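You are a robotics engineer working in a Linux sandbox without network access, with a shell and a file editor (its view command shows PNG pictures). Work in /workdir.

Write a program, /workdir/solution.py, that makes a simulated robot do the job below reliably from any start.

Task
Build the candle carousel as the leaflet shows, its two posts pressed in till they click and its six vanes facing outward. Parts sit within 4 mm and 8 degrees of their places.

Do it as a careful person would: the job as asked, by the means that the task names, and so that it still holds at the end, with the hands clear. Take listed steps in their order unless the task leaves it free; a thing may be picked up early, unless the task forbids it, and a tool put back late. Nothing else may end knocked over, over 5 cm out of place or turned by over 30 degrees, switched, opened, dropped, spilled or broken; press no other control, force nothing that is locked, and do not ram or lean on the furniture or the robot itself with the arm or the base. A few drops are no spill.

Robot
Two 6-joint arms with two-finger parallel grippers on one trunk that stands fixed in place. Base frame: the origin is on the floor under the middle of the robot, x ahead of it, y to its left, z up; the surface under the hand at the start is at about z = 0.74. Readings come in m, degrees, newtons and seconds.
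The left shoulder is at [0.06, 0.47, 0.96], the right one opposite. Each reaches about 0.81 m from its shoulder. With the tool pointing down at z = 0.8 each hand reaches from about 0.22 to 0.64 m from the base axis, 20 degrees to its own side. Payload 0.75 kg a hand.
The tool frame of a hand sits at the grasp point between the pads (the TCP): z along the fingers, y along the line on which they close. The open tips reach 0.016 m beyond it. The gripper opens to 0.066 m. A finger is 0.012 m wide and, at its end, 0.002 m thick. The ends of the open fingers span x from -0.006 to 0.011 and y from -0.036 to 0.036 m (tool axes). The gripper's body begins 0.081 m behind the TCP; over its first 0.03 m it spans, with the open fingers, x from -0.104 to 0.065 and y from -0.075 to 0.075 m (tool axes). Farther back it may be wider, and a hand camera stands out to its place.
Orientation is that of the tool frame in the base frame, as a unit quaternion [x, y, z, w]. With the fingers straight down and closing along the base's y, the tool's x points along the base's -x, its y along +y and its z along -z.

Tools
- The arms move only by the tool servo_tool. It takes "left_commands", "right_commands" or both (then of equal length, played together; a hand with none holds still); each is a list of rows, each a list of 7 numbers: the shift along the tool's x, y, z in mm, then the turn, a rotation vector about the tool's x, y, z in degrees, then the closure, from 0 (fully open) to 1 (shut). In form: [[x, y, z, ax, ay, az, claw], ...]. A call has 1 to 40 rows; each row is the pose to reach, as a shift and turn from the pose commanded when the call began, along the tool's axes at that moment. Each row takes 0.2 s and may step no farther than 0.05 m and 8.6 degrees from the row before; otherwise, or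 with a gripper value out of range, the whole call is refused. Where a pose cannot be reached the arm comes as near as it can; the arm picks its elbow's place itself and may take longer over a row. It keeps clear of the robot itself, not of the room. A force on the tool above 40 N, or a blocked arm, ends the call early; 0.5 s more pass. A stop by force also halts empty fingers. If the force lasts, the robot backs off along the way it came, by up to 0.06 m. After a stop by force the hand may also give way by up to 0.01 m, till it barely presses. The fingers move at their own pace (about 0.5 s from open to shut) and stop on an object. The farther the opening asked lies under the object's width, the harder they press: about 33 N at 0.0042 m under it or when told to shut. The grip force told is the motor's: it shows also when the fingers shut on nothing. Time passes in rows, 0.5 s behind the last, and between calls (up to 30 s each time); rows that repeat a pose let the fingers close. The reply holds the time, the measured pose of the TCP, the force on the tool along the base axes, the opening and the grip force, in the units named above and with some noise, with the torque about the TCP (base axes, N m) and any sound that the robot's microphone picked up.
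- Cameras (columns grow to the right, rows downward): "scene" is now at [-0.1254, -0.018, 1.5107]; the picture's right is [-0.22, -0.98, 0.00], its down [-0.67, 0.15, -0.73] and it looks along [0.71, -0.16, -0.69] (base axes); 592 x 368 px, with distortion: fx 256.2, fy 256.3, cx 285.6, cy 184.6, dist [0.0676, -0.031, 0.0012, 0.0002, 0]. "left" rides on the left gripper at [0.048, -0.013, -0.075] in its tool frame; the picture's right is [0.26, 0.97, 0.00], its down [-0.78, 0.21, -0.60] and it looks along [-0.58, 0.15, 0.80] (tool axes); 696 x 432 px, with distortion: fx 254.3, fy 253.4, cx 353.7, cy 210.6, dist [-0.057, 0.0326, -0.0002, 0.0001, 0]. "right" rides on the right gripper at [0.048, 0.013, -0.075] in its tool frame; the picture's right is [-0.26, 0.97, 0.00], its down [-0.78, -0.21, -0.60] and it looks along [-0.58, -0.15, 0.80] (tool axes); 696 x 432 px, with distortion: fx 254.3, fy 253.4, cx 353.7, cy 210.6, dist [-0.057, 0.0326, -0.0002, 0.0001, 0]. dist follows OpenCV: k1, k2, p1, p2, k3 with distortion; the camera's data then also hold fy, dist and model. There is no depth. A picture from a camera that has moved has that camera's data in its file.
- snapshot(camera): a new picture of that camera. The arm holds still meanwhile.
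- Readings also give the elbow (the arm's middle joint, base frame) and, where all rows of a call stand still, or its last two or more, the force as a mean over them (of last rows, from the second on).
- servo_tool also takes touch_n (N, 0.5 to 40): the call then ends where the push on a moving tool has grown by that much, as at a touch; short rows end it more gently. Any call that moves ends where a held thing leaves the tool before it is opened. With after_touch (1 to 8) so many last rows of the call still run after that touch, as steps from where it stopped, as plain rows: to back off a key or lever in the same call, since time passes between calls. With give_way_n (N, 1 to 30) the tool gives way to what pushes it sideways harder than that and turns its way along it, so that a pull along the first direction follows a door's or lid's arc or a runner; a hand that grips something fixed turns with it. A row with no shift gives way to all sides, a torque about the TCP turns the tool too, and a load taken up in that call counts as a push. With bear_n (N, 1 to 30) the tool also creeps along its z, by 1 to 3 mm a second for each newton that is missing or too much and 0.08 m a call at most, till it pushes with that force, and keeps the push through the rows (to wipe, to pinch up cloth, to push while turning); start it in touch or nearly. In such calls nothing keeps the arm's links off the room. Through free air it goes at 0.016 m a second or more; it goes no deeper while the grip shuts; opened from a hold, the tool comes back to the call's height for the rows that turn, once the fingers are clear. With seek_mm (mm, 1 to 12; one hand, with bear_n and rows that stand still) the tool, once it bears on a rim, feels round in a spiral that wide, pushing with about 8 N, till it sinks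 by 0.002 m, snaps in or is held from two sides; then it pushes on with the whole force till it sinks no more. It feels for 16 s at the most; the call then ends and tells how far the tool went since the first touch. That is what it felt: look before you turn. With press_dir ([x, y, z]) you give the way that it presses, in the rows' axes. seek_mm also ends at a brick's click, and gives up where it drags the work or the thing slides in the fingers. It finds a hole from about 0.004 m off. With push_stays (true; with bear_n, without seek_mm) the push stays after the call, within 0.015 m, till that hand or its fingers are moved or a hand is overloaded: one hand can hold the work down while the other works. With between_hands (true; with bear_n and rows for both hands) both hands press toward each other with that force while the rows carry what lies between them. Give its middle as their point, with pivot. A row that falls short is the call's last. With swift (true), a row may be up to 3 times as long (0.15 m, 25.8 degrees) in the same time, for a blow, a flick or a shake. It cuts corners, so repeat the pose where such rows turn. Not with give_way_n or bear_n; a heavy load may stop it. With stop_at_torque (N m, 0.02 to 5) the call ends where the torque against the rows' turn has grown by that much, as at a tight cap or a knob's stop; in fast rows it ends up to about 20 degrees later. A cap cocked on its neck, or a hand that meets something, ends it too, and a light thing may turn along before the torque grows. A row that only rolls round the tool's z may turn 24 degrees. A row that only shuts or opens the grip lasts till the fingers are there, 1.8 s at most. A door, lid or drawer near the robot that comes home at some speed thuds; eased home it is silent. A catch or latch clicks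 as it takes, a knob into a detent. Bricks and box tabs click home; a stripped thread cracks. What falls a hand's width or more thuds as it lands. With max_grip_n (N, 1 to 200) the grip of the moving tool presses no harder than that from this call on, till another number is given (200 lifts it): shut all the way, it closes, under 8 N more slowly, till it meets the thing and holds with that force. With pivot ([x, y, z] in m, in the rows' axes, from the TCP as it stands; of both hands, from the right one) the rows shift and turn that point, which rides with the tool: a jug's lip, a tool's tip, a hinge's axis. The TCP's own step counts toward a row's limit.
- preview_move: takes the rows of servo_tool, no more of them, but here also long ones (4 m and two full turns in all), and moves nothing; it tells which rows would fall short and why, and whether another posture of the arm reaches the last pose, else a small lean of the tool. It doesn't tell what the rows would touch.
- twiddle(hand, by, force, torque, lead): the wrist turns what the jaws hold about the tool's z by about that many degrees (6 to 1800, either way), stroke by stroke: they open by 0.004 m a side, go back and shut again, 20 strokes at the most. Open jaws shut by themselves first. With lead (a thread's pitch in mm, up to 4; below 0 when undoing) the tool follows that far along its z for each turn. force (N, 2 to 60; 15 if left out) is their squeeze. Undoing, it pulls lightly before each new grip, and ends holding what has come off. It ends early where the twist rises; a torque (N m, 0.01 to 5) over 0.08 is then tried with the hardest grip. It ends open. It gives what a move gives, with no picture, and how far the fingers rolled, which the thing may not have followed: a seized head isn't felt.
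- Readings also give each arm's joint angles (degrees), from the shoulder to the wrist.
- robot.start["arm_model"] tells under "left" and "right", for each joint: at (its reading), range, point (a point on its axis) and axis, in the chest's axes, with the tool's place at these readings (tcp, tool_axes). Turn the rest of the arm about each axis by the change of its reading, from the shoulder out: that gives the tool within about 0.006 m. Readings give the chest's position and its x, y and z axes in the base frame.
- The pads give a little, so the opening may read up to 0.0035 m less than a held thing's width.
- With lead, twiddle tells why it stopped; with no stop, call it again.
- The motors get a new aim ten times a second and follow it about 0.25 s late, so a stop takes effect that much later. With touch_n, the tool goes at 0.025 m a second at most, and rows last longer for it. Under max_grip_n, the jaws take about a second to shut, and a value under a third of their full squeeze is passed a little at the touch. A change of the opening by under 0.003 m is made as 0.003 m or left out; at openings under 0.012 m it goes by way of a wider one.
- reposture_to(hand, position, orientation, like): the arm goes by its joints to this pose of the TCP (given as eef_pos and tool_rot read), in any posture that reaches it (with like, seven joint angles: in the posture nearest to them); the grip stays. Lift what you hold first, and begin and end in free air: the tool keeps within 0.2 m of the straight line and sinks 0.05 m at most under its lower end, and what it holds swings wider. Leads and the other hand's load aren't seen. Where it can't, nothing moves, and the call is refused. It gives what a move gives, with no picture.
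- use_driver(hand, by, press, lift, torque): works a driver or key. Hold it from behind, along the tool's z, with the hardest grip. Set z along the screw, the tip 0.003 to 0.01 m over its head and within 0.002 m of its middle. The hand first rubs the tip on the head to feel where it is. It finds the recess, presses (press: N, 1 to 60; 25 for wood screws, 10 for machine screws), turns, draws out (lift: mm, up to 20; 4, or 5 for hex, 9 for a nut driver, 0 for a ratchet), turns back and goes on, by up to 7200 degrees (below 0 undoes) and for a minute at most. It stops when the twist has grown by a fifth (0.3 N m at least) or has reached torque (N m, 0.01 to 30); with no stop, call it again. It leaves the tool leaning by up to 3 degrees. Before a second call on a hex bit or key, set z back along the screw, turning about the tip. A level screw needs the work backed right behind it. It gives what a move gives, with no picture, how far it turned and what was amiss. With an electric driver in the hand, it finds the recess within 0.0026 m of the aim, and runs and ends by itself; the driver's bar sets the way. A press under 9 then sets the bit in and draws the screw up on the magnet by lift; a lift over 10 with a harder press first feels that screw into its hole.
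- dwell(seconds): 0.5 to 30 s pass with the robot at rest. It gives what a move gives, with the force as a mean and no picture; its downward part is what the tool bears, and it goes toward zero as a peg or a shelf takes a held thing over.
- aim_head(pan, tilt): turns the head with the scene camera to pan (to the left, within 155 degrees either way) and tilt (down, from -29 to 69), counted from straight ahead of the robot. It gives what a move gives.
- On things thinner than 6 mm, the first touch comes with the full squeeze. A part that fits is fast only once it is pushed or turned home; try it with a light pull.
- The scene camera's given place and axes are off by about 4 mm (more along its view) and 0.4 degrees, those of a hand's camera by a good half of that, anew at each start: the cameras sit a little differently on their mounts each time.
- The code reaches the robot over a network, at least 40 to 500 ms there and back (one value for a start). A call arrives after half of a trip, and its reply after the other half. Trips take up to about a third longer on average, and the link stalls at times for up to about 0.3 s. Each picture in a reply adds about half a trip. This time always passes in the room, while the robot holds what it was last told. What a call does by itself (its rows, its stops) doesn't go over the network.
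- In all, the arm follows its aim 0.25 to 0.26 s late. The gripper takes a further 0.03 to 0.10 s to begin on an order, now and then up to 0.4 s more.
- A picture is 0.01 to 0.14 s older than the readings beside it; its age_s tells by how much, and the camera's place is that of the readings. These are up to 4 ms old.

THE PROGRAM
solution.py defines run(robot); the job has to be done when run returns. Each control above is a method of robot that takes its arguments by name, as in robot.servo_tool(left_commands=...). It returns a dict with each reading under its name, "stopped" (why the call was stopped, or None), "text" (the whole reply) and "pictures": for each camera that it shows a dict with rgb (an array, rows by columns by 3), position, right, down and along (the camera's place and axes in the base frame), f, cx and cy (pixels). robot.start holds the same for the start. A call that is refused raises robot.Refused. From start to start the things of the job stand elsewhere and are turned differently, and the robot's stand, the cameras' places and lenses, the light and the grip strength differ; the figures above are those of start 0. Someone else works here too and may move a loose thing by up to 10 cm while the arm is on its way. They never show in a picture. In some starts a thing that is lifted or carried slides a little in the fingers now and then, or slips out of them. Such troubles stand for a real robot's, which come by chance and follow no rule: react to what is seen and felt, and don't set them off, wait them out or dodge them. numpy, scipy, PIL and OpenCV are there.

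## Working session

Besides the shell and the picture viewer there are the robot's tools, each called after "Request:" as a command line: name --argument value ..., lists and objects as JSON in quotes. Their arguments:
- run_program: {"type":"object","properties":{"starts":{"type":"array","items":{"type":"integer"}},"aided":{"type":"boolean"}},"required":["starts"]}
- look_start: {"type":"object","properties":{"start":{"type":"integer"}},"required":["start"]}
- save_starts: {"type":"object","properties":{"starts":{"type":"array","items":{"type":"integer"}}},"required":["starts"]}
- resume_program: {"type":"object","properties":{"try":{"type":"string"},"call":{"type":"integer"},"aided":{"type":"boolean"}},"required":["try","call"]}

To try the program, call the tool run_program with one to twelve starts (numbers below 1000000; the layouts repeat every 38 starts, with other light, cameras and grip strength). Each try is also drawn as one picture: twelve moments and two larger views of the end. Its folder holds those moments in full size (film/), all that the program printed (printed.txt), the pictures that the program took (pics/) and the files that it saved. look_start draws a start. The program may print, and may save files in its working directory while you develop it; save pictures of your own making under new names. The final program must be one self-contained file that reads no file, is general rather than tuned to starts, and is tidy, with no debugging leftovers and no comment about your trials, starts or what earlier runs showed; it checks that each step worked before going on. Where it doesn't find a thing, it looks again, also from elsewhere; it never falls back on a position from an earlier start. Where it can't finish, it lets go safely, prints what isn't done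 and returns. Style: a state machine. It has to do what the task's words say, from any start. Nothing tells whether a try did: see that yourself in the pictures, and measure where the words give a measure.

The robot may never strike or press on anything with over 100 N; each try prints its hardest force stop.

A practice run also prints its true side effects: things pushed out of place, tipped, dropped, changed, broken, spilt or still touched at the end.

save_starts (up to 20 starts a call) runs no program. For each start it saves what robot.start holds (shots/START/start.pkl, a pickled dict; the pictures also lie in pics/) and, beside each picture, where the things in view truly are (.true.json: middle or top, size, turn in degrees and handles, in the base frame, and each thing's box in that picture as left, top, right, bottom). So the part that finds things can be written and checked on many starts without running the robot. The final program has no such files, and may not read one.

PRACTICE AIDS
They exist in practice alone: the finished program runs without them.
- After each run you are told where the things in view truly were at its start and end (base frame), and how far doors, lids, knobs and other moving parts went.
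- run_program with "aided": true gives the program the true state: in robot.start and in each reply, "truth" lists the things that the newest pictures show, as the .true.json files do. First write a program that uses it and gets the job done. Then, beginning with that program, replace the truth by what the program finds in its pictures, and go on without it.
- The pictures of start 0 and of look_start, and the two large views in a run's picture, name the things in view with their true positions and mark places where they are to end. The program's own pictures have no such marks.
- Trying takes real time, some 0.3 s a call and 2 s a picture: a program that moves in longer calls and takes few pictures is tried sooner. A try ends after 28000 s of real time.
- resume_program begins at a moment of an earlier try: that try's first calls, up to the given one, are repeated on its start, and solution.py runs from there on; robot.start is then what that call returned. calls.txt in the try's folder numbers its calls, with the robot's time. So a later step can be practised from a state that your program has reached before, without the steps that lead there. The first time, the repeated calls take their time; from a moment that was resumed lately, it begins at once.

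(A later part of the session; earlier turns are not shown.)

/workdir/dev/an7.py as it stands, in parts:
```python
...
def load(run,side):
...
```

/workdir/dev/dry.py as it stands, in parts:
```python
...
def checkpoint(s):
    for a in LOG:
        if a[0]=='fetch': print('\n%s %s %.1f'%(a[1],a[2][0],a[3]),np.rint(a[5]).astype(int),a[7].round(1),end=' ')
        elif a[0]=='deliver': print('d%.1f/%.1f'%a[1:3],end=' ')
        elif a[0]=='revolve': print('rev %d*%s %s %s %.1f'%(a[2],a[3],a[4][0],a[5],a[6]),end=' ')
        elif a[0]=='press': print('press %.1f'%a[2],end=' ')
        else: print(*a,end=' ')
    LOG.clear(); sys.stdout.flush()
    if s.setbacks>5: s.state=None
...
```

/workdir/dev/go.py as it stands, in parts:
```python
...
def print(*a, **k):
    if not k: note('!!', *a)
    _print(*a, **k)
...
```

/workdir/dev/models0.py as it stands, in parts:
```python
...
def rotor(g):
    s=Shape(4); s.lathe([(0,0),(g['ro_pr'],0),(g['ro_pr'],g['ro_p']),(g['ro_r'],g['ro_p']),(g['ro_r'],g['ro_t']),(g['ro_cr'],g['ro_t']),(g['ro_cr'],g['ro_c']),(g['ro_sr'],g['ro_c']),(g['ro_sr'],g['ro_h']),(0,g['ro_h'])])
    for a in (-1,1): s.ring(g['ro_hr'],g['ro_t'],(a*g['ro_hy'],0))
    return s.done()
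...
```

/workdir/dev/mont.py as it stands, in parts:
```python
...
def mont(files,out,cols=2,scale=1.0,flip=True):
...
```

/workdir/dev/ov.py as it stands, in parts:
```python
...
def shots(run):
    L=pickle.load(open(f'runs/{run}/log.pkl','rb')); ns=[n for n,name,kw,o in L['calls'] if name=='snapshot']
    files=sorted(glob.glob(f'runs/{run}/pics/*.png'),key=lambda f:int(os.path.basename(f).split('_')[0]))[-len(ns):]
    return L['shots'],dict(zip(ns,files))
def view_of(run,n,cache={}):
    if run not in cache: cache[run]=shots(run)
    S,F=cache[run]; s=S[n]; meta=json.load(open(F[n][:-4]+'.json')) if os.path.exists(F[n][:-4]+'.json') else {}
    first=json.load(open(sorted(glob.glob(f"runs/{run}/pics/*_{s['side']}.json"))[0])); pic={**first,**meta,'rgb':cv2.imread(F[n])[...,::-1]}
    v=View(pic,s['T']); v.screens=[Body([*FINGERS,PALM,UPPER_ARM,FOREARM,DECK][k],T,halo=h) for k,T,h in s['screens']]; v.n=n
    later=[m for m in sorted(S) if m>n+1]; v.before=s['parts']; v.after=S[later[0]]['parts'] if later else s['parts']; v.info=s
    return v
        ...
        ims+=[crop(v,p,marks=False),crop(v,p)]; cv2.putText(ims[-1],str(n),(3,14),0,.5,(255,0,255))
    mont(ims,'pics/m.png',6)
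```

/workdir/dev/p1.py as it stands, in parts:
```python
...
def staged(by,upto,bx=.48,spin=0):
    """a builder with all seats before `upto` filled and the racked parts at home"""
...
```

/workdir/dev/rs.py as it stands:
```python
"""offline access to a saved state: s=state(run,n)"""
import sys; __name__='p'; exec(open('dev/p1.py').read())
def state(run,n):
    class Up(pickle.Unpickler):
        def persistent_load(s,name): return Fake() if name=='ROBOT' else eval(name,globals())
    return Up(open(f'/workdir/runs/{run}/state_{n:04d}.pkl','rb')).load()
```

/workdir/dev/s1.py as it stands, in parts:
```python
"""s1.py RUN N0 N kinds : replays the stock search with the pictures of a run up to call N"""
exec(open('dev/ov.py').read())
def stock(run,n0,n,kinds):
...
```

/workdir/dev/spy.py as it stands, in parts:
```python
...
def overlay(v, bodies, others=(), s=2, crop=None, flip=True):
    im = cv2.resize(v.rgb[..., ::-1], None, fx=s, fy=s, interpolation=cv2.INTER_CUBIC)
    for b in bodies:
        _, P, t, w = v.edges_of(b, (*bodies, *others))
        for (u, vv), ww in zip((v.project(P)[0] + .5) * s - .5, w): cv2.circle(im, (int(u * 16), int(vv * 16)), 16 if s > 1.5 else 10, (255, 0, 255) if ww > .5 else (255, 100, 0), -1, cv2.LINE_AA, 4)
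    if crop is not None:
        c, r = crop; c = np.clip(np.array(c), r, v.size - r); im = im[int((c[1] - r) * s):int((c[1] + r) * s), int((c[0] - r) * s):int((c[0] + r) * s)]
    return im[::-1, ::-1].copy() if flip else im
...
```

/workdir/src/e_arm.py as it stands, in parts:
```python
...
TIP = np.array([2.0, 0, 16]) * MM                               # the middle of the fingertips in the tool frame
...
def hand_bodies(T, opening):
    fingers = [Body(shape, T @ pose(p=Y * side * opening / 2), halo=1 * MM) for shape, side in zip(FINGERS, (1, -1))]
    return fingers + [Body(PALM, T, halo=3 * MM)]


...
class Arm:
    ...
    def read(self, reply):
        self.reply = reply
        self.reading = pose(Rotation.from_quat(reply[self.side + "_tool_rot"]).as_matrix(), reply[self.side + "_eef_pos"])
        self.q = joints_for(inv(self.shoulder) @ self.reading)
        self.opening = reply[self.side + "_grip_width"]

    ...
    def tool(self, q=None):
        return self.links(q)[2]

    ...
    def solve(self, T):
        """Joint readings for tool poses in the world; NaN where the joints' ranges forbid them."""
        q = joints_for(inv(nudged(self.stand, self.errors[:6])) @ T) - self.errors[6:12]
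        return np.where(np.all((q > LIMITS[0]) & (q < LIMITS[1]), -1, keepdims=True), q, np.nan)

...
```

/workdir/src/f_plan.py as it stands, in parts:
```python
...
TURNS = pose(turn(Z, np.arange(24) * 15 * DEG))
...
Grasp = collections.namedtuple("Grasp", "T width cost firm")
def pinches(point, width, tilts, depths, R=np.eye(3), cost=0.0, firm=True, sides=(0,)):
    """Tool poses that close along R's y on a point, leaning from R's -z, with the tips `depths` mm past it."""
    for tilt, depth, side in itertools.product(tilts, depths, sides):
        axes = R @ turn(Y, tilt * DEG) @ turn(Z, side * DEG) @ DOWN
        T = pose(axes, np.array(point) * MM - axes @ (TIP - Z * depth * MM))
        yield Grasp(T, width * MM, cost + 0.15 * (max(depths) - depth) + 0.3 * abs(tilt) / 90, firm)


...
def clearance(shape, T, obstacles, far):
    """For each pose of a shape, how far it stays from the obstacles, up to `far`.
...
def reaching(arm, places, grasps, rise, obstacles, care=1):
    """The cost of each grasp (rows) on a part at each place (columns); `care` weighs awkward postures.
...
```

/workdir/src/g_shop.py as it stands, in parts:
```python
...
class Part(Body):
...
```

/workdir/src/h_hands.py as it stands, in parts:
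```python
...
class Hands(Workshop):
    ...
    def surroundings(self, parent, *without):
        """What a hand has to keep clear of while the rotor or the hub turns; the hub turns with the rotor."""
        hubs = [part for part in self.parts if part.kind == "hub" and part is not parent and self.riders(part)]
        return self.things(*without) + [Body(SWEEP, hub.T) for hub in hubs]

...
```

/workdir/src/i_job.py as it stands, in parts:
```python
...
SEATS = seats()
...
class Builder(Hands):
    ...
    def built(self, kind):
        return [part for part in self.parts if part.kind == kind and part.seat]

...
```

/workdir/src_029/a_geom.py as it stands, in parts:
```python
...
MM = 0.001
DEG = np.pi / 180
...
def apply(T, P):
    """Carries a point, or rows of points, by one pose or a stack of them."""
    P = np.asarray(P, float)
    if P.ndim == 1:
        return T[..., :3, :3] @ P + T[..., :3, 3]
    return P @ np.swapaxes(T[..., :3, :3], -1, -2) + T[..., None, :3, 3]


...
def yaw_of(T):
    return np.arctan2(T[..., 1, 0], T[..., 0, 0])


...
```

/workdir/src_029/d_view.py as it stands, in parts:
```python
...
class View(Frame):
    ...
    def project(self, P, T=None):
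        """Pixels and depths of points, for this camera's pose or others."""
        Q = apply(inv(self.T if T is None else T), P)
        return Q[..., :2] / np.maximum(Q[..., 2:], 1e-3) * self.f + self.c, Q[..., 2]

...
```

Request:
resume_program --try "029_start40" --call 1703

```text
start 40: the program ran to its end; ended at 3702 s after 297 calls; force stops 0; side effects: none; picture: runs/030_start40/film.png
truly, at the start (base frame, m): red tealight middle [0.316, 0.1, 0.757], turned 141.0 degrees; red tealight middle [0.302, 0.312, 0.757], turned 93.0 degrees; red tealight middle [0.363, 0.353, 0.757], turned -139.0 degrees; red tealight middle [0.584, 0.408, 0.753], turned -7.0 degrees; carousel rotor middle [0.475, 0.332, 0.829], turned -90.0 degrees; little tree middle [0.58, 0.257, 0.784], turned -90.0 degrees; little tree middle [0.58, 0.207, 0.784], turned -90.0 degrees; bridge bar middle [0.59, -0.183, 0.765], turned -90.0 degrees; vane hub middle [0.495, 0.217, 0.768], turned -90.0 degrees; carousel vane middle [0.333, -0.315, 0.753], turned -2.0 degrees; carousel vane middle [0.385, -0.153, 0.761], turned 99.0 degrees; carousel vane middle [0.323, 0.009, 0.761], turned -67.0 degrees; carousel vane middle [0.486, -0.108, 0.767], turned 0.0 degrees; carousel vane middle [0.51, -0.186, 0.761], turned 100.0 degrees; carousel vane middle [0.529, -0.332, 0.749], turned -18.0 degrees; carousel post middle [0.58, 0.362, 0.817], turned -90.0 degrees
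truly, at the end (base frame, m): red tealight middle [0.422, 0.081, 0.77], turned 151.0 degrees; red tealight middle [0.541, 0.002, 0.77], turned -13.0 degrees; red tealight middle [0.539, 0.083, 0.77], turned 106.0 degrees; red tealight middle [0.424, 0.0, 0.77], turned 13.0 degrees; carousel rotor middle [0.482, 0.042, 0.833], turned 91.0 degrees; little tree middle [0.482, 0.071, 0.798], turned -168.0 degrees; little tree middle [0.483, 0.012, 0.798], turned 3.0 degrees; bridge bar middle [0.481, 0.042, 0.876], turned -89.0 degrees; vane hub middle [0.482, 0.043, 0.911], turned -153.0 degrees; carousel vane middle [0.536, 0.008, 0.91], turned -33.0 degrees; carousel vane middle [0.425, 0.014, 0.91], turned -153.0 degrees; carousel vane middle [0.428, 0.078, 0.91], turned 147.0 degrees; carousel vane middle [0.485, 0.107, 0.909], turned 87.0 degrees; carousel vane middle [0.539, 0.072, 0.91], turned 27.0 degrees; carousel vane middle [0.478, -0.021, 0.911], turned -93.0 degrees; carousel post middle [0.48, 0.113, 0.819], turned -134.0 degrees
make_way: no hand reaches a tree
make_way: no hand reaches a tree
make_way: no hand reaches a tree
make_way: no hand reaches a tree
make_way: no hand reaches a tree
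make_way: no hand reaches a tree
make_way: no hand reaches a tree
```

```bash
cd /workdir; head -90 runs/030_start40/notes.txt | grep -v "seated\|shove" | sed 's/np.float64//g' | cut -c1-220; grep -c . runs/030_start40/notes.txt
```

```text
  rests [ 0.21  0.04 -0.04  0.21 -0.05 -0.  ] 0.78 49 [-58.14  39.47  12.93] [ 0.96  0.11 57.29] base ((0.82), 187) [ 1.45 -0.64  0.08 -0.02  0.08  0.98]
  rests [-0.39  0.12  0.07 -0.11  0.25 -0.  ] 0.72 45 [58.07 41.19 13.04] [ 0.29  0.77 57.29] base ((0.82), 187) [ 1.44 -0.63  0.07 -0.02  0.08  0.98]
  rests [-0.43 -0.77  0.46  0.58 -0.23  0.01] 0.80 60 [ 59.76 -41.4   12.77] [ 0.24  2.12 57.26] base ((0.82), 188) [ 1.45 -0.63  0.07 -0.02  0.08  0.98]
  rests [-0.47  0.45  0.52  0.68 -0.34  0.01] 0.77 16 [-57.45 -41.71  12.85] [-0.82  1.25 57.28] base ((0.84), 185) [ 1.45 -0.63  0.06 -0.02  0.08  0.98]
  rests [-0.01  0.17  0.31  0.3  -0.13  0.  ] 0.77 149 [ 12.3  -27.2   23.31] [ 0.46  0.3  57.29] base ((0.84), 185) [ 1.44 -0.63  0.06 -0.02  0.08  0.98]
  rests [ 1.69  0.86 -0.33 -0.41  0.61 -0.01] 0.81 79 [-8.41 26.76 21.81] [ 3.02  2.26 57.17] base ((0.84), 185) [ 1.44 -0.63  0.06 -0.02  0.08  0.98]
  rests [ 0.06 -0.13  0.12 -0.26 -0.32 -0.26] 0.68 277 [  1.23  33.38 143.96] [ 0.96  2.15 57.25] base ((0.84), 185) [ 1.44 -0.63  0.06 -0.02  0.08  0.98]
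  rests [ 0.36 -0.93  0.95 -2.09 -1.26  0.23] 0.50 237 [ 31.28  16.82 144.35] [ 0.38  3.73 57.17] base ((0.84), 185) [ 1.44 -0.63  0.06 -0.02  0.08  0.98]
  rests [-0.03 -0.13 -0.11 -0.21  0.09  0.13] 0.79 160 [-25.39 -16.54 144.64] [-1.29  0.32 57.28] base ((0.84), 185) [ 1.44 -0.63  0.06 -0.02  0.08  0.98]
  rests [-0.04  0.04  0.02 -0.05 -0.08 -0.35] 0.62 297 [ 30.99 -15.   144.38] [ 2.41 -0.49 57.24] base ((0.84), 185) [ 1.44 -0.63  0.06 -0.02  0.08  0.98]
  rests [ 1.07  1.13 -0.15  2.18 -1.89  0.79] 0.76 188 [-25.13  17.75 144.45] [-3.44 -0.57 57.19] base ((0.84), 185) [ 1.44 -0.63  0.06 -0.02  0.08  0.98]
  rests [-0.8   0.51  0.12  0.64  1.44  0.45] 0.59 296 [  4.18 -33.05 143.7 ] [-0.05  0.66 57.29] base ((0.84), 185) [ 1.44 -0.63  0.06 -0.02  0.08  0.98]
inspected [('base', [1.4, -0.6, 0.1], (1.0)), ('rotor', [0.9, -0.9, 4.4], (-67.4)), ('hub', [2.6, 0.7, 143.1], (-88.9))]
== align n=1715 t=2964.5 cpu=27
revolve rotor -21.663 1 left push 1.511 [ -3.09 -14.61  24.05] [ 0.78  0.45 -0.44]
  sees tree [-0.19  0.17 -0.05  0.28  0.09 -0.02] 0.78 72
  at 12 [-2.92 -0.13  2.03]
  sees tree [-0.13  0.02  0.3  -0.66  0.25  0.02] 0.72 60
  at 0 [0.54 1.87 0.87]
== choose n=1736 t=3025.1 cpu=33
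== inspect n=1736 t=3025.1 cpu=33
  rests [-0.59 -0.28  0.18  0.11 -0.19 -0.  ] 0.82 53 [-58.66  39.4   13.08] [ 0.78  0.01 57.29] base ((0.79), 188) [ 1.55 -0.39  0.04 -0.02  0.09  1.02]
  rests [ 0.02 -0.34  0.01  0.15  0.01 -0.  ] 0.74 42 [58.18 41.13 13.01] [ 0.31  0.63 57.29] base ((0.79), 188) [ 1.56 -0.4   0.05 -0.03  0.09  1.02]
  rests [-0.02  0.11 -0.06  0.    0.01 -0.  ] 0.76 63 [ 59.89 -41.    12.69] [ 0.25  2.12 57.26] base ((0.79), 188) [ 1.56 -0.4   0.05 -0.03  0.08  1.03]
  rests [ 0.25 -0.02 -0.38  1.1   0.39  0.01] 0.77 11 [-57.05 -41.55  12.49] [-0.42  0.17 57.29] base ((0.78), 188) [ 1.56 -0.41  0.06 -0.03  0.08  1.02]
  rests [-0.1  -0.28  0.03 -0.13  0.28  0.  ] 0.81 129 [  7.51 -28.74  23.32] [ 0.5   0.49 57.29] base ((0.79), 188) [ 1.55 -0.41  0.06 -0.03  0.08  1.02]
  rests [ 0.42  0.15 -0.19 -0.84  0.18  0.04] 0.82 71 [-2.73 28.77 21.65] [ 3.7   2.95 57.1 ] base ((0.79), 188) [ 1.56 -0.41  0.06 -0.03  0.08  1.02]
  rests [ 0.33 -0.14 -0.03 -0.11 -0.49  0.04] 0.71 279 [  5.05  33.28 143.93] [ 0.33  2.19 57.25] base ((0.79), 188) [ 1.55 -0.41  0.06 -0.03  0.08  1.02]
  rests [-0.15  0.68 -1.03  1.88  0.93 -0.21] 0.64 227 [ 32.55  14.25 143.52] [ 1.36  1.84 57.25] base ((0.79), 188) [ 1.56 -0.41  0.06 -0.03  0.08  1.02]
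  rests [ 0.18 -0.26  0.06 -0.54 -0.38 -0.33] 0.79 147 [-27.2  -13.43 144.53] [-1.99  1.06 57.25] base ((0.79), 188) [ 1.55 -0.41  0.06 -0.03  0.08  1.02]
  rests [ 0.19 -0.22 -0.06 -0.11  0.04  0.56] 0.67 292 [ 29.01 -18.22 144.53] [ 2.02 -0.58 57.26] base ((0.79), 188) [ 1.56 -0.41  0.06 -0.03  0.08  1.02]
  rests [-1.41 -1.07  0.01 -1.95  2.83 -0.56] 0.80 202 [-24.65  19.8  144.3 ] [-1.02  1.85 57.26] base ((0.79), 188) [ 1.55 -0.41  0.06 -0.03  0.08  1.02]
  rests [-0.23  0.78  0.58  1.42 -0.21  0.73] 0.70 281 [ -0.08 -32.13 144.3 ] [-0.55 -0.72 57.29] base ((0.79), 188) [ 1.56 -0.41  0.06 -0.03  0.08  1.02]
inspected [('base', [1.6, -0.4, 0.1], (1.0)), ('rotor', [1.3, -0.6, 4.3], (-77.9)), ('hub', [2.4, 0.8, 143.1], (-95.4))]
== align n=1749 t=3063.4 cpu=54
revolve rotor -11.095 1 left push 1.530 [ -1.29 -14.42  24.28] [ 0.9   0.24 -0.37]
  sees tree [ 0.2   0.52 -0.21  2.06  0.66 -0.13] 0.81 39
  at 12 [-0.13 -0.18 -0.58]
  sees tree [ 0.17 -0.2   0.14 -0.19  0.08  0.01] 0.64 12
  at 0 [-0.47  2.41  3.01]
  at 12 [ 2.71 -0.41  0.63]
  sees tree [ 0.36 -0.18  0.04 -0.14 -0.13  0.01] 0.69 18
  at 0 [-2.2   0.   -1.49]
== choose n=1771 t=3120.0 cpu=59
== inspect n=1771 t=3120.0 cpu=59
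  rests [-0.18 -0.45  0.17 -0.02  0.13 -0.  ] 0.78 50 [-58.78  39.01  13.25] [ 0.88  0.03 57.29] base ((0.81), 186) [ 1.55 -0.43  0.06 -0.03  0.07  0.93]
  rests [-0.28 -0.2   0.12  0.06 -0.02 -0.  ] 0.76 42 [57.93 40.81 13.16] [ 0.27  0.57 57.29] base ((0.82), 186) [ 1.53 -0.43  0.06 -0.02  0.07  0.93]
  rests [-0.04 -0.21  0.11 -0.09  0.08 -0.  ] 0.74 60 [ 59.75 -41.34  12.83] [ 0.32  2.21 57.25] base ((0.81), 187) [ 1.54 -0.42  0.05 -0.02  0.07  0.92]
  rests [ 0.17 -0.62  0.78  1.49 -0.85  0.02] 0.78 15 [-56.98 -42.08  13.24] [-1.28 -1.33 57.27] base ((0.81), 187) [ 1.54 -0.42  0.05 -0.02  0.07  0.92]
  rests [-1.15 -0.18  0.14 -0.05  0.68  0.05] 0.79 128 [  5.68 -29.28  22.97] [ 0.85 -0.41 57.29] base ((0.81), 187) [ 1.54 -0.42  0.05 -0.02  0.07  0.93]
361
```

```bash
cd /workdir; grep -E "^(revolve|inspected|TEST|!!|  shove|  at 0|fetch|  \[)" runs/030_start40/notes.txt | sed 's/np.float64//g' | awk '{ if ($1=="shove") printf "%s ", $0; else print $0}' | sed 's/  */ /g' | cut -c1-330 | head -70
```

```text
inspected [('base', [1.4, -0.6, 0.1], (1.0)), ('rotor', [0.9, -0.9, 4.4], (-67.4)), ('hub', [2.6, 0.7, 143.1], (-88.9))]
revolve rotor -21.663 1 left push 1.511 [ -3.09 -14.61 24.05] [ 0.78 0.45 -0.44]
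 at 0 [0.54 1.87 0.87]
 shove [15.95 1.27 -0. ] shove [ 9.5 -2. 0.24] shove [ 6.06 -3.26 -0.14] shove [ 3.14 -1.11 -1.99] shove [ 1.18 0.79 -4.45] shove [ 0.11 0.76 -4.1 ] inspected [('base', [1.6, -0.4, 0.1], (1.0)), ('rotor', [1.3, -0.6, 4.3], (-77.9)), ('hub', [2.4, 0.8, 143.1], (-95.4))]
revolve rotor -11.095 1 left push 1.530 [ -1.29 -14.42 24.28] [ 0.9 0.24 -0.37]
 at 0 [-0.47 2.41 3.01]
 at 0 [-2.2 0. -1.49]
 shove [20. -0.44 0. ] shove [11.75 1.37 -1.71] shove [ 4.28 1.3 -2.81] shove [ 0.87 2.53 -3.89] shove [ 0.45 2.27 -1.03] inspected [('base', [1.5, -0.4, 0.0], (0.9)), ('rotor', [1.3, -0.5, 4.2], (-79.0)), ('hub', [2.6, -1.1, 143.1], (-97.2))]
revolve rotor -10.045 1 left push 1.505 [ -1.45 -14.41 24.1 ] [ 0.9 0.24 -0.37]
 at 0 [-0.08 1.01 0.96]
 shove [12.99 -0.59 0. ] shove [ 6.17 0.31 -0.56] shove [ 3.24 0.16 -0.4 ] shove [ 1.36 1.25 -0.16] shove [ 0.06 -0.15 -1.26] inspected [('base', [1.6, -0.6, 0.0], (1.0)), ('rotor', [1.3, -0.4, 4.0], (-78.8)), ('hub', [2.7, 0.3, 143.1], (-98.5))]
fetch vane left 2.334 [ 31.73 11.52 145.92] [ 0. -5.7 31.5] [-0. -0.57 -0.82] [ 0.17 -0.58 -0.8 ]
 at 0 [-0.53 1.03 -1.36]
inspected [('base', [1.5, -0.5, -0.1], (1.0)), ('rotor', [1.4, -0.7, 3.9], (-79.4)), ('hub', [2.6, 0.4, 144.3], (-77.3))]
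revolve hub -11.664 1 left push 0.088 [53.68 28.39 17.35] [ 0.5 -0.29 -0.82]
 at 0 [-0.61 0.36 -2.17]
 shove [ 15.99 -21.13 0. ] shove [ 10.18 -14.82 3.15] shove [ 7.65 -9.41 6.82] shove [ 7.35 -4.62 9.17] shove [ 6.63 -3.8 10.93] shove [ 6.51 -3.34 11.4 ] shove [ 5.62 -2.82 11.97] shove [ 6.22 -3.08 13.13] shove [ 7.06 -3.65 13.44] shove [ 6.02 -3.32 12.15] shove [ 6.42 -3.19 12.67] shove [ 5.82 -2.19 11.8 ] shove [ 5.61 -1.89 
revolve hub -6.933 1 left hub 1.731 [ 0. 2.5 19.67] [ 0.5 0.05 -0.87]
 at 0 [ 0.33 -0.11 0.81]
inspected [('base', [1.3, -0.7, -0.1], (1.2)), ('rotor', [1.4, -0.9, 3.9], (-79.8)), ('hub', [1.5, -1.5, 144.2], (-149.8))]
revolve rotor -9.006 1 left push 1.546 [ -0.43 -14.58 25.16] [ 0.9 0.24 -0.37]
 at 0 [1.43 3.42 8.71]
 at 0 [-0.9 -1.42 -1.23]
 shove [22.5 -0.15 0. ] shove [14.48 -0.27 0.58] shove [ 6.49 1.03 -0.16] shove [ 2.94 2.44 -0.31] shove [ 1.09 1.94 -0.55] shove [0.62 2.16 0.13] inspected [('base', [1.5, -0.6, -0.1], (1.1)), ('rotor', [1.4, -0.7, 3.4], (-80.5)), ('hub', [3.1, -1.2, 144.2], (-151.5))]
fetch tree left inf [ 1.33 28.51 22.29] [ 0.87 0. 17.92] [0.17 0. 0.98] [ 0.02 -0.14 0.99]
!! make_way: no hand reaches a tree
fetch tree left inf [ 1.33 28.51 22.29] [ 0.87 0. 17.92] [0.17 0. 0.98] [ 0.02 -0.14 0.99]
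!! make_way: no hand reaches a tree
fetch tree left inf [ 1.33 28.51 22.29] [ 0.87 0. 17.92] [0.17 0. 0.98] [ 0.02 -0.14 0.99]
!! make_way: no hand reaches a tree
fetch tree left inf [ 1.33 28.51 22.29] [ 0.87 0. 17.92] [0.17 0. 0.98] [ 0.02 -0.14 0.99]
!! make_way: no hand reaches a tree
fetch tree left inf [ 1.33 28.51 22.29] [ 0.87 0. 17.92] [0.17 0. 0.98] [ 0.02 -0.14 0.99]
!! make_way: no hand reaches a tree
fetch tree left inf [ 1.33 28.51 22.29] [ 0.87 0. 17.92] [0.17 0. 0.98] [ 0.02 -0.14 0.99]
!! make_way: no hand reaches a tree
fetch tree left inf [ 1.33 28.51 22.29] [ 0.87 0. 17.92] [0.17 0. 0.98] [ 0.02 -0.14 0.99]
!! make_way: no hand reaches a tree
```

```bash
cd /workdir; export OMP_NUM_THREADS=1; grep -nE "^(==|revolve|inspected|!!)" runs/030_start40/notes.txt | sed 's/np.float64//g' | cut -c1-60 | awk '/==/{printf "%s %s; ",$2,$3}' | cut -c1-900; echo; grep -B14 -m1 "^fetch vane" runs/030_start40/notes.txt | grep -E "seated|rests" | cut -c1-130 | tail -9;  grep -B30 -m1 "^fetch tree" runs/030_start40/notes.txt | grep -A3 -B1 "seated tree" | cut -c1-130; python - <<'EOF'
import pickle
L=pickle.load(open('/workdir/runs/030_start40/log.pkl','rb'))
print([n for n,name,kw,o in L['calls'] if name=='snapshot'])
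EOF
```

```text
align n=1715; choose n=1736; inspect n=1736; align n=1749; choose n=1771; inspect n=1771; align n=1784; choose n=1801; inspect n=1801; choose n=1812; fetch n=1812; deliver n=1824; build_in n=1824; choose n=1862; inspect n=1862; align n=1874; choose n=1918; inspect n=1918; align n=1929; choose n=1943; inspect n=1943; align n=1954; choose n=1979; inspect n=1979; choose n=1990; fetch n=1990; make_way n=1990; mend n=1990; choose n=1994; fetch n=1994; make_way n=1994; mend n=1994; choose n=1997; fetch n=1997; make_way n=1997; mend n=1997; choose n=1998; fetch n=1998; make_way n=1998; mend n=1998; choose n=2000; fetch n=2000; make_way n=2000; mend n=2000; choose n=2000; fetch n=2000; make_way n=2000; mend n=2000; choose n=2000; fetch n=2000; make_way n=2000; mend n=2000; 

  seated vane [-1.92 -0.17  3.   -2.02  3.06  0.02]
  rests [ 0.15 -0.21  0.05 -0.33 -0.39 -0.34] 0.79 150 [-27.69 -12.4  144.41] [-0.66  1.25 57.28] base (np.float64(0.77), 178) [ 1
  seated vane [-0.04  0.67  0.89  1.32  0.65  2.55]
  rests [ 0.32 -0.    0.01  0.21 -0.29  0.07] 0.63 300 [ 28.58 -20.12 144.34] [ 1.38 -1.01 57.27] base (np.float64(0.77), 178) [ 1
  seated vane [-0.07  0.12  1.23  0.44  1.53  0.42]
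  rests [ 0.05 -0.09  0.1  -0.15 -0.01  0.04] 0.81 214 [-23.21  20.59 144.44] [-0.67  1.93 57.26] base (np.float64(0.77), 178) [ 1
  seated vane [-0.06  0.28  1.12  0.59  1.9   0.16]
  rests [ 0.19 -0.    0.06 -0.07 -0.45  0.15] 0.72 270 [ -1.2  -32.49 144.28] [-1.24 -0.77 57.28] base (np.float64(0.77), 178) [ 1
  seated vane [0.   0.97 0.88 1.51 1.29 0.09]
  rests [-1.61 -0.38  0.02 -0.72  2.23  0.  ] 0.79 117 [  2.31 -29.65  22.95] [ 2.28  1.21 57.24] base (np.float64(0.78), 189) [ 1
  seated tree [  -0.08   -3.86   -0.12    0.34   -3.99 -179.76]
  rests [-0.89  0.05 -0.77 -0.09  1.18 -0.02] 0.76 117 [ 1.33 28.51 22.29] [ 1.91  1.66 57.24] base (np.float64(0.78), 189) [ 1.5 
  seated tree [  0.4    4.79  -0.19  -2.15  -0.99 -13.8 ]
  rests [ 0.45 -0.32  0.1  -0.61 -0.46  0.34] 0.56 226 [ 31.72  15.15 143.73] [ 0.93  2.26 57.24] base (np.float64(0.78), 189) [ 1
  seated vane [ 0.    0.7   0.22 -0.71  0.58 -1.4 ]
  rests [-0.05 -0.11 -0.05 -0.16 -0.07  0.05] 0.63 281 [ 29.25 -17.19 144.79] [ 1.93 -0.37 57.26] base (np.float64(0.78), 189) [ 1
[1707, 1709, 1713, 1715, 1719, 1723, 1741, 1743, 1747, 1749, 1753, 1757, 1762, 1776, 1778, 1782, 1784, 1788, 1792, 1804, 1806, 1810, 1812, 1816, 1821, 1824, 1831, 1832, 1840, 1841, 1845, 1846, 1850, 1851, 1855, 1856, 1861, 1862, 1866, 1868, 1872, 1874, 1878, 1883, 1921, 1923, 1927, 1929, 1933, 1937, 1943, 1946, 1948, 1952, 1954, 1958, 1962, 1967, 1982, 1984, 1988, 1990]
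```

```bash
cd /workdir; export OMP_NUM_THREADS=1; sed -n '/^def fit/,/^def agreement/p' src/d_view.py; cat > /tmp/r.py <<'EOF'
import sys; sys.argv=['x']
exec(open('dev/ov.py').read())
run='030_start40'; ims=[]
for n in (1723,1762,1792,1967,1883,1921,1982,1988):
    v=view_of(run,n); ps=[Part(k,T) for k,T in v.after]; shown=[p for p in ps if p.kind in (('tree','rotor') if n not in(1883,1921) else ('vane',))]
    c,d=v.project(np.array([0,0,45*MM if n not in(1883,1921) else .16])); r=int(np.clip(.07*v.f[0]/d,20,210)) if n not in (1883,1921) else 210
    ims.append(cv2.resize(overlay(v,shown,ps,s=330/2/r,crop=(c,r)),(330,330))); cv2.putText(ims[-1],str(n),(3,14),0,.5,(255,255,0))
mont(ims,'pics/m.png',4)
S=shots(run)[0]
for n in sorted(S):
    if 1715<=n<=1810 or n>1950:
        r=[T for k,T in S[n]['parts'] if k=='rotor'][0]; t=[T for k,T in S[n]['parts'] if k=='tree']; d=(t[0]-t[1])[:3,3]
        print(n,'%.1f/%.1f'%(yaw_of(r)/DEG,np.arctan2(d[1],d[0])/DEG),end='  ')
EOF
python /tmp/r.py 2>&1 | tail -5 | cut -c1-900
```

```text
def fit(views, bodies, others=(), reaches=(6, 4, 3, 2, 2), riders=(), noise=2.0):
    """Moves the free views and bodies till the edges of the bodies, and of what rides on them, lie on the pictures'."""
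    free = [frame for frame in (*views, *bodies) if frame.hold is not None]
    slot = {id(frame): slice(6 * i, 6 * i + 6) for i, frame in enumerate(free)}
    for reach in reaches:
        matches = []
        for rider in riders:
            rider.T = rider.parent.T @ rider.local
        for view, shown in itertools.product(views, (*bodies, *riders)):
            body = shown.parent if shown in riders else shown
            if view.hold is not None or body.hold is not None:
                _, P, tangent, weight = view.edges_of(shown, (*bodies, *others))
                if len(P):
                    uv, normal = view.normals(P, tangent)[:2]
                    offset, sure = view.find_edges(uv, normal, reach)
                    matches.append((view, body, apply(inv(body.T), P), normal, np.sum(uv * normal, 1) + offset,
                                    weight * sure))
        for _ in range(3):
            H, g = np.zeros((6 * len(free),) * 2), np.zeros(6 * len(free))
            for frame in free:
                s = slot[id(frame)]
                H[s, s] = frame.hold.T @ frame.hold
                g[s] = H[s, s] @ gap(frame.prior, frame.T)
            for view, body, local, normal, goal, weight in matches:
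                P = apply(body.T, local)
                miss = goal - np.sum(view.project(P)[0] * normal, 1)
                w = weight / (1 + (miss / (0.3 * reach)) ** 2) / noise ** 2
                pull = view.pull(P, normal)
                parts = [(slot[id(frame)], sign * np.c_[pull, np.cross(P - frame.T[:3, 3], pull)])
                         for frame, sign in ((view, -1), (body, 1)) if frame.hold is not None]
                for s, J in parts:
                    g[s] += J.T @ (w * miss)
                    for s2, J2 in parts:
                        H[s, s2] += (J.T * w) @ J2
            step = np.linalg.solve(H, g)
            for frame in free:
                frame.T = nudged(frame.T, step[slot[id(frame)]])
    spread = np.linalg.inv(H)
    for frame in free:
        frame.spread = spread[slot[id(frame)], slot[id(frame)]]


def agreement(views, body, others=()):
1715 -67.4/-67.2  1719 -67.4/-69.0  1723 -65.6/-67.2  1741 -89.0/-90.5  1743 -89.0/-90.5  1747 -89.0/-90.5  1749 -89.0/-90.5  1753 -77.9/-79.9  1757 -70.6/-73.0  1762 -63.9/-66.3  1776 -89.0/-91.7  1778 -89.0/-91.7  1782 -89.0/-91.7  1784 -89.0/-91.7  1788 -79.0/-82.4  1792 -74.0/-78.3  1804 -89.1/-93.9  1806 -89.1/-93.9  1810 -89.1/-93.9  1952 -80.1/-85.4  1954 -80.1/-85.4  1958 -79.8/-85.2  1962 -75.0/-82.2  1967 -55.7/-63.4  1982 -88.8/-96.6  1984 -88.8/-96.6  1988 -88.8/-96.6  1990 -88.8/-96.6  
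```

View /workdir/pics/m.png

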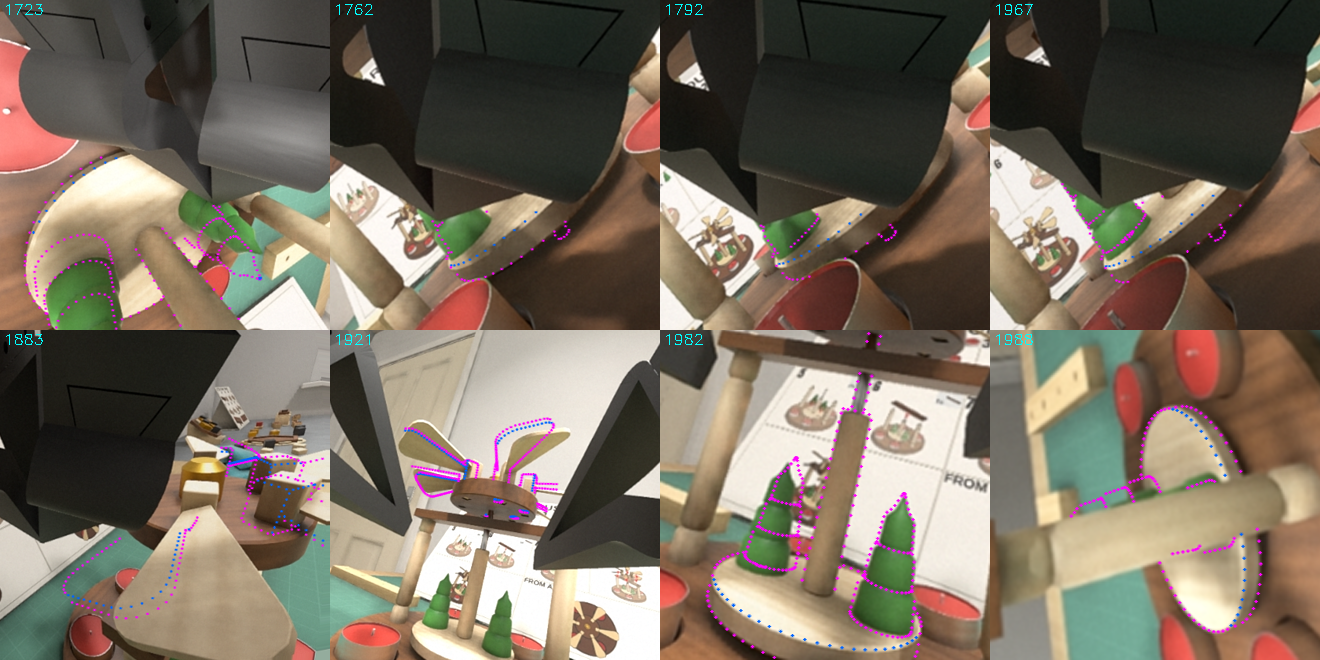

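```bash
cd /workdir; export OMP_NUM_THREADS=1; cat > /tmp/r.py <<'EOF'
import sys; sys.argv=['x']
exec(open('dev/ov.py').read())
run='030_start40'; L=pickle.load(open(f'runs/{run}/log.pkl','rb'))['calls']
def tips(s,a,b):
    arm=s.arms[0]; out=[]
    for n,name,kw,o in L:
        if a<=n<=b and name=='servo_tool':
            arm.read(o); out.append((n,apply(arm.tool(),TIP)/MM,arm.tool(),o['left_contact_force']))
    return out
for n0,a,b,n1 in ((1715,1722,1736,1749),(1749,1761,1771,1784),(1784,1791,1801,1812),(1954,1966,1979,1990)):
    s0,s1=state(run,n0),state(run,n1)
    t0,t1=(max((p for p in s.parts if p.kind=='tree'),key=lambda p:p.T[1,3]) for s in (s0,s1))
    print('tree z24',(apply(t0.T,Z*.024)/MM).round(1),'->',(apply(t1.T,Z*.024)/MM).round(1))
    print('  ',*[f"{n}:{p.round(0).astype(int)} {clearance(t1.shape,t1.T[None],hand_bodies(T,0)[:2],.02)[0]/MM:.1f}" for n,p,T,f in tips(s1,a,b)])
s=state(run,1918)
print(*[f"{n}:{p.round(0).astype(int)} {np.round(f)}" for n,p,T,f in tips(s,1879,1900)]); print(s.arms[0].solve(tips(s,1890,1890)[0][2])/DEG)
EOF
python /tmp/r.py 2>&1 | tail -12 | cut -c1-1100
```

```text
tree z24 [-7.1 27.7 45.8] -> [-1.2 30.  45.6]
   1722:[-22  26  45] 9.5 1724:[-16  29  45] 3.7 1725:[-16  30  44] 3.4 1726:[-13  29  45] 0.5 1727:[-13  31  45] 0.1 1728:[-13  31  45] 0.4 1729:[-9 28 48] -1.1 1730:[-10  29  47] -0.9 1731:[-10  29  47] -0.7 1732:[-8 27 49] -1.0 1733:[-8 27 49] -1.1 1734:[-7 27 49] -1.3 1735:[-7 27 49] -1.3 1736:[-40   7  69] 20.0
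tree z24 [-1.2 30.  45.6] -> [-0.2 29.1 46.1]
   1761:[-21  23  48] 10.6 1763:[-13  22  50] 5.6 1764:[-13  21  50] 5.7 1765:[-5 22 51] 0.3 1766:[-5 21 51] 0.3 1767:[-2 20 52] -0.9 1768:[-2 20 52] -0.8 1769:[-1 20 50] -0.9 1770:[-1 20 50] -1.0 1771:[-37   1  68] 20.0
tree z24 [-0.2 29.1 46.1] -> [-0.1 28.8 46.5]
   1791:[-17  29  48] 5.8 1793:[-11  29  49] 0.5 1794:[-10  28  49] -0.1 1795:[-7 28 49] -1.2 1796:[-7 28 49] -1.4 1797:[-5 28 49] -1.6 1798:[-5 27 49] -1.5 1799:[-4 29 49] -1.5 1800:[-4 29 50] -1.6 1801:[-42  17  63] 20.0
tree z24 [-0.7 28.4 46.6] -> [ 2.1 29.2 46.3]
   1966:[-23  22  49] 15.5 1968:[-15  22  48] 8.6 1969:[-15  22  49] 8.4 1970:[-7 21 49] 2.5 1971:[-7 20 49] 2.6 1972:[-4 20 49] 0.6 1973:[-3 19 49] 0.8 1974:[-3 19 50] 0.8 1975:[-2 19 50] -0.3 1976:[-1 19 50] -0.6 1977:[-1 19 50] -1.0 1978:[-1 19 49] -0.6 1979:[-42   9  64] 20.0
1879:[ 41  84 167] [-6.  4.  0.] 1880:[ 46  81 159] [-6.  4.  1.] 1881:[ 46  80 161] [-2.  3. -2.] 1882:[ 46  80 161] [ 1. -1.  1.] 1884:[ 50  75 157] [-7.  5. -0.] 1885:[ 51  75 157] [ 4. -3.  2.] 1886:[ 52  74 158] [ 3. -3.  1.] 1887:[ 55  68 154] [-7.  5. -1.] 1888:[ 54  68 154] [ 2. -2.  1.] 1889:[ 55  64 152] [-6.  6. -1.] 1890:[ 55  63 152] [ 4. -4.  1.] 1891:[ 56  62 150] [-8.  7. -2.] 1892:[ 55  63 150] [ 2. -2.  0.] 1893:[ 55  62 150] [-8.  5. -0.] 1894:[ 56  62 150] [ 2. -2.  1.] 1895:[ 57  61 149] [-8.  6. -1.] 1896:[ 56  62 149] [ 2. -1.  1.] 1897:[ 57  61 149] [-8.  5. -2.] 1898:[ 56  62 148] [ 5. -4.  2.] 1899:[ 56  62 149] [-9.  6. -1.] 1900:[ 55  63 148] [ 5. -4.  2.]
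[-39.45  29.54  81.66   7.71  34.96  14.92]
```

```bash
cd /workdir; export OMP_NUM_THREADS=1; python - <<'EOF'
import glob,re,numpy as np,collections
D=collections.defaultdict(list)
for f in glob.glob('runs/029_*/notes.txt'):
    for l in open(f):
        m=re.match(r'  seated (\w+) \[(.*)\]',l)
        if m: D[m[1]].append([float(x) for x in m[2].split()])
np.set_printoptions(precision=1,suppress=True,linewidth=150)
for k,v in D.items():
    v=np.array(v); print(k,len(v),'z',np.percentile(v[:,2],(0,5,25,50,75,95,100)),'xy',np.percentile(np.hypot(v[:,0],v[:,1]),(50,95,100)))
EOF
cat > /tmp/r.py <<'EOF'
import sys; sys.argv=['x']
exec(open('dev/dry.py').read())
for by,bx in ((-.158,.48),(-.058,.48),(.042,.48),(-.008,.43)):
  s=staged(by,len(SEATS),bx); s.parts=[p for p in s.parts if p.seat]; rotor=s.built('rotor')[0]; obs=s.surroundings(rotor,rotor); print(by,end=' ')
  for z in (80,92):
    for tilt in (84,88,92,96):
      for depth in (4,):
        g=Grasp(*map(np.array,zip(*pinches((0,0,z),14,(tilt,-tilt),(depth,)))))
        c=np.array([reaching(arm,rotor.T@TURNS,g,0*Z,obs) for arm in s.arms]); print(f'{z}/{tilt}: {c.min():.1f}({np.isfinite(c).sum()})',end=' ')
  print()
EOF
python /tmp/r.py 2>&1 | tail -12 | cut -c1-400
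```

```text
tealight 72 z [-0.1  0.   0.4  0.6  0.9  1.5  3.2] xy [0.9 1.8 4. ]
post 19 z [0.1 0.8 1.6 1.8 1.9 2.1 2.2] xy [0.7 1.3 1.4]
rotor 9 z [0.5 0.5 0.6 0.7 0.9 3.4 4.9] xy [0.4 0.9 1.1]
tree 35 z [-4.  -1.7 -0.6 -0.3 -0.1  0.1  0.3] xy [0.6 4.1 7.6]
bridge 8 z [-0.5 -0.5 -0.4 -0.1  0.   0.4  0.5] xy [0.6 1.  1. ]
hub 8 z [-0.1 -0.   0.2  0.3  0.4  0.8  0.9] xy [1.3 2.1 2.2]
vane 99 z [-0.6  0.1  0.6  0.8  1.1  1.7  5.5] xy [0.6 2.2 7.6]
-0.158 80/84: inf(0) 80/88: inf(0) 80/92: inf(0) 80/96: inf(0) 92/84: inf(0) 92/88: inf(0) 92/92: inf(0) 92/96: inf(0) 
-0.058 80/84: inf(0) 80/88: inf(0) 80/92: inf(0) 80/96: inf(0) 92/84: inf(0) 92/88: inf(0) 92/92: inf(0) 92/96: inf(0) 
0.042 80/84: inf(0) 80/88: inf(0) 80/92: inf(0) 80/96: inf(0) 92/84: inf(0) 92/88: inf(0) 92/92: inf(0) 92/96: inf(0) 
-0.008 80/84: inf(0) 80/88: inf(0) 80/92: inf(0) 80/96: inf(0) 92/84: inf(0) 92/88: inf(0) 92/92: inf(0) 92/96: inf(0) 
```

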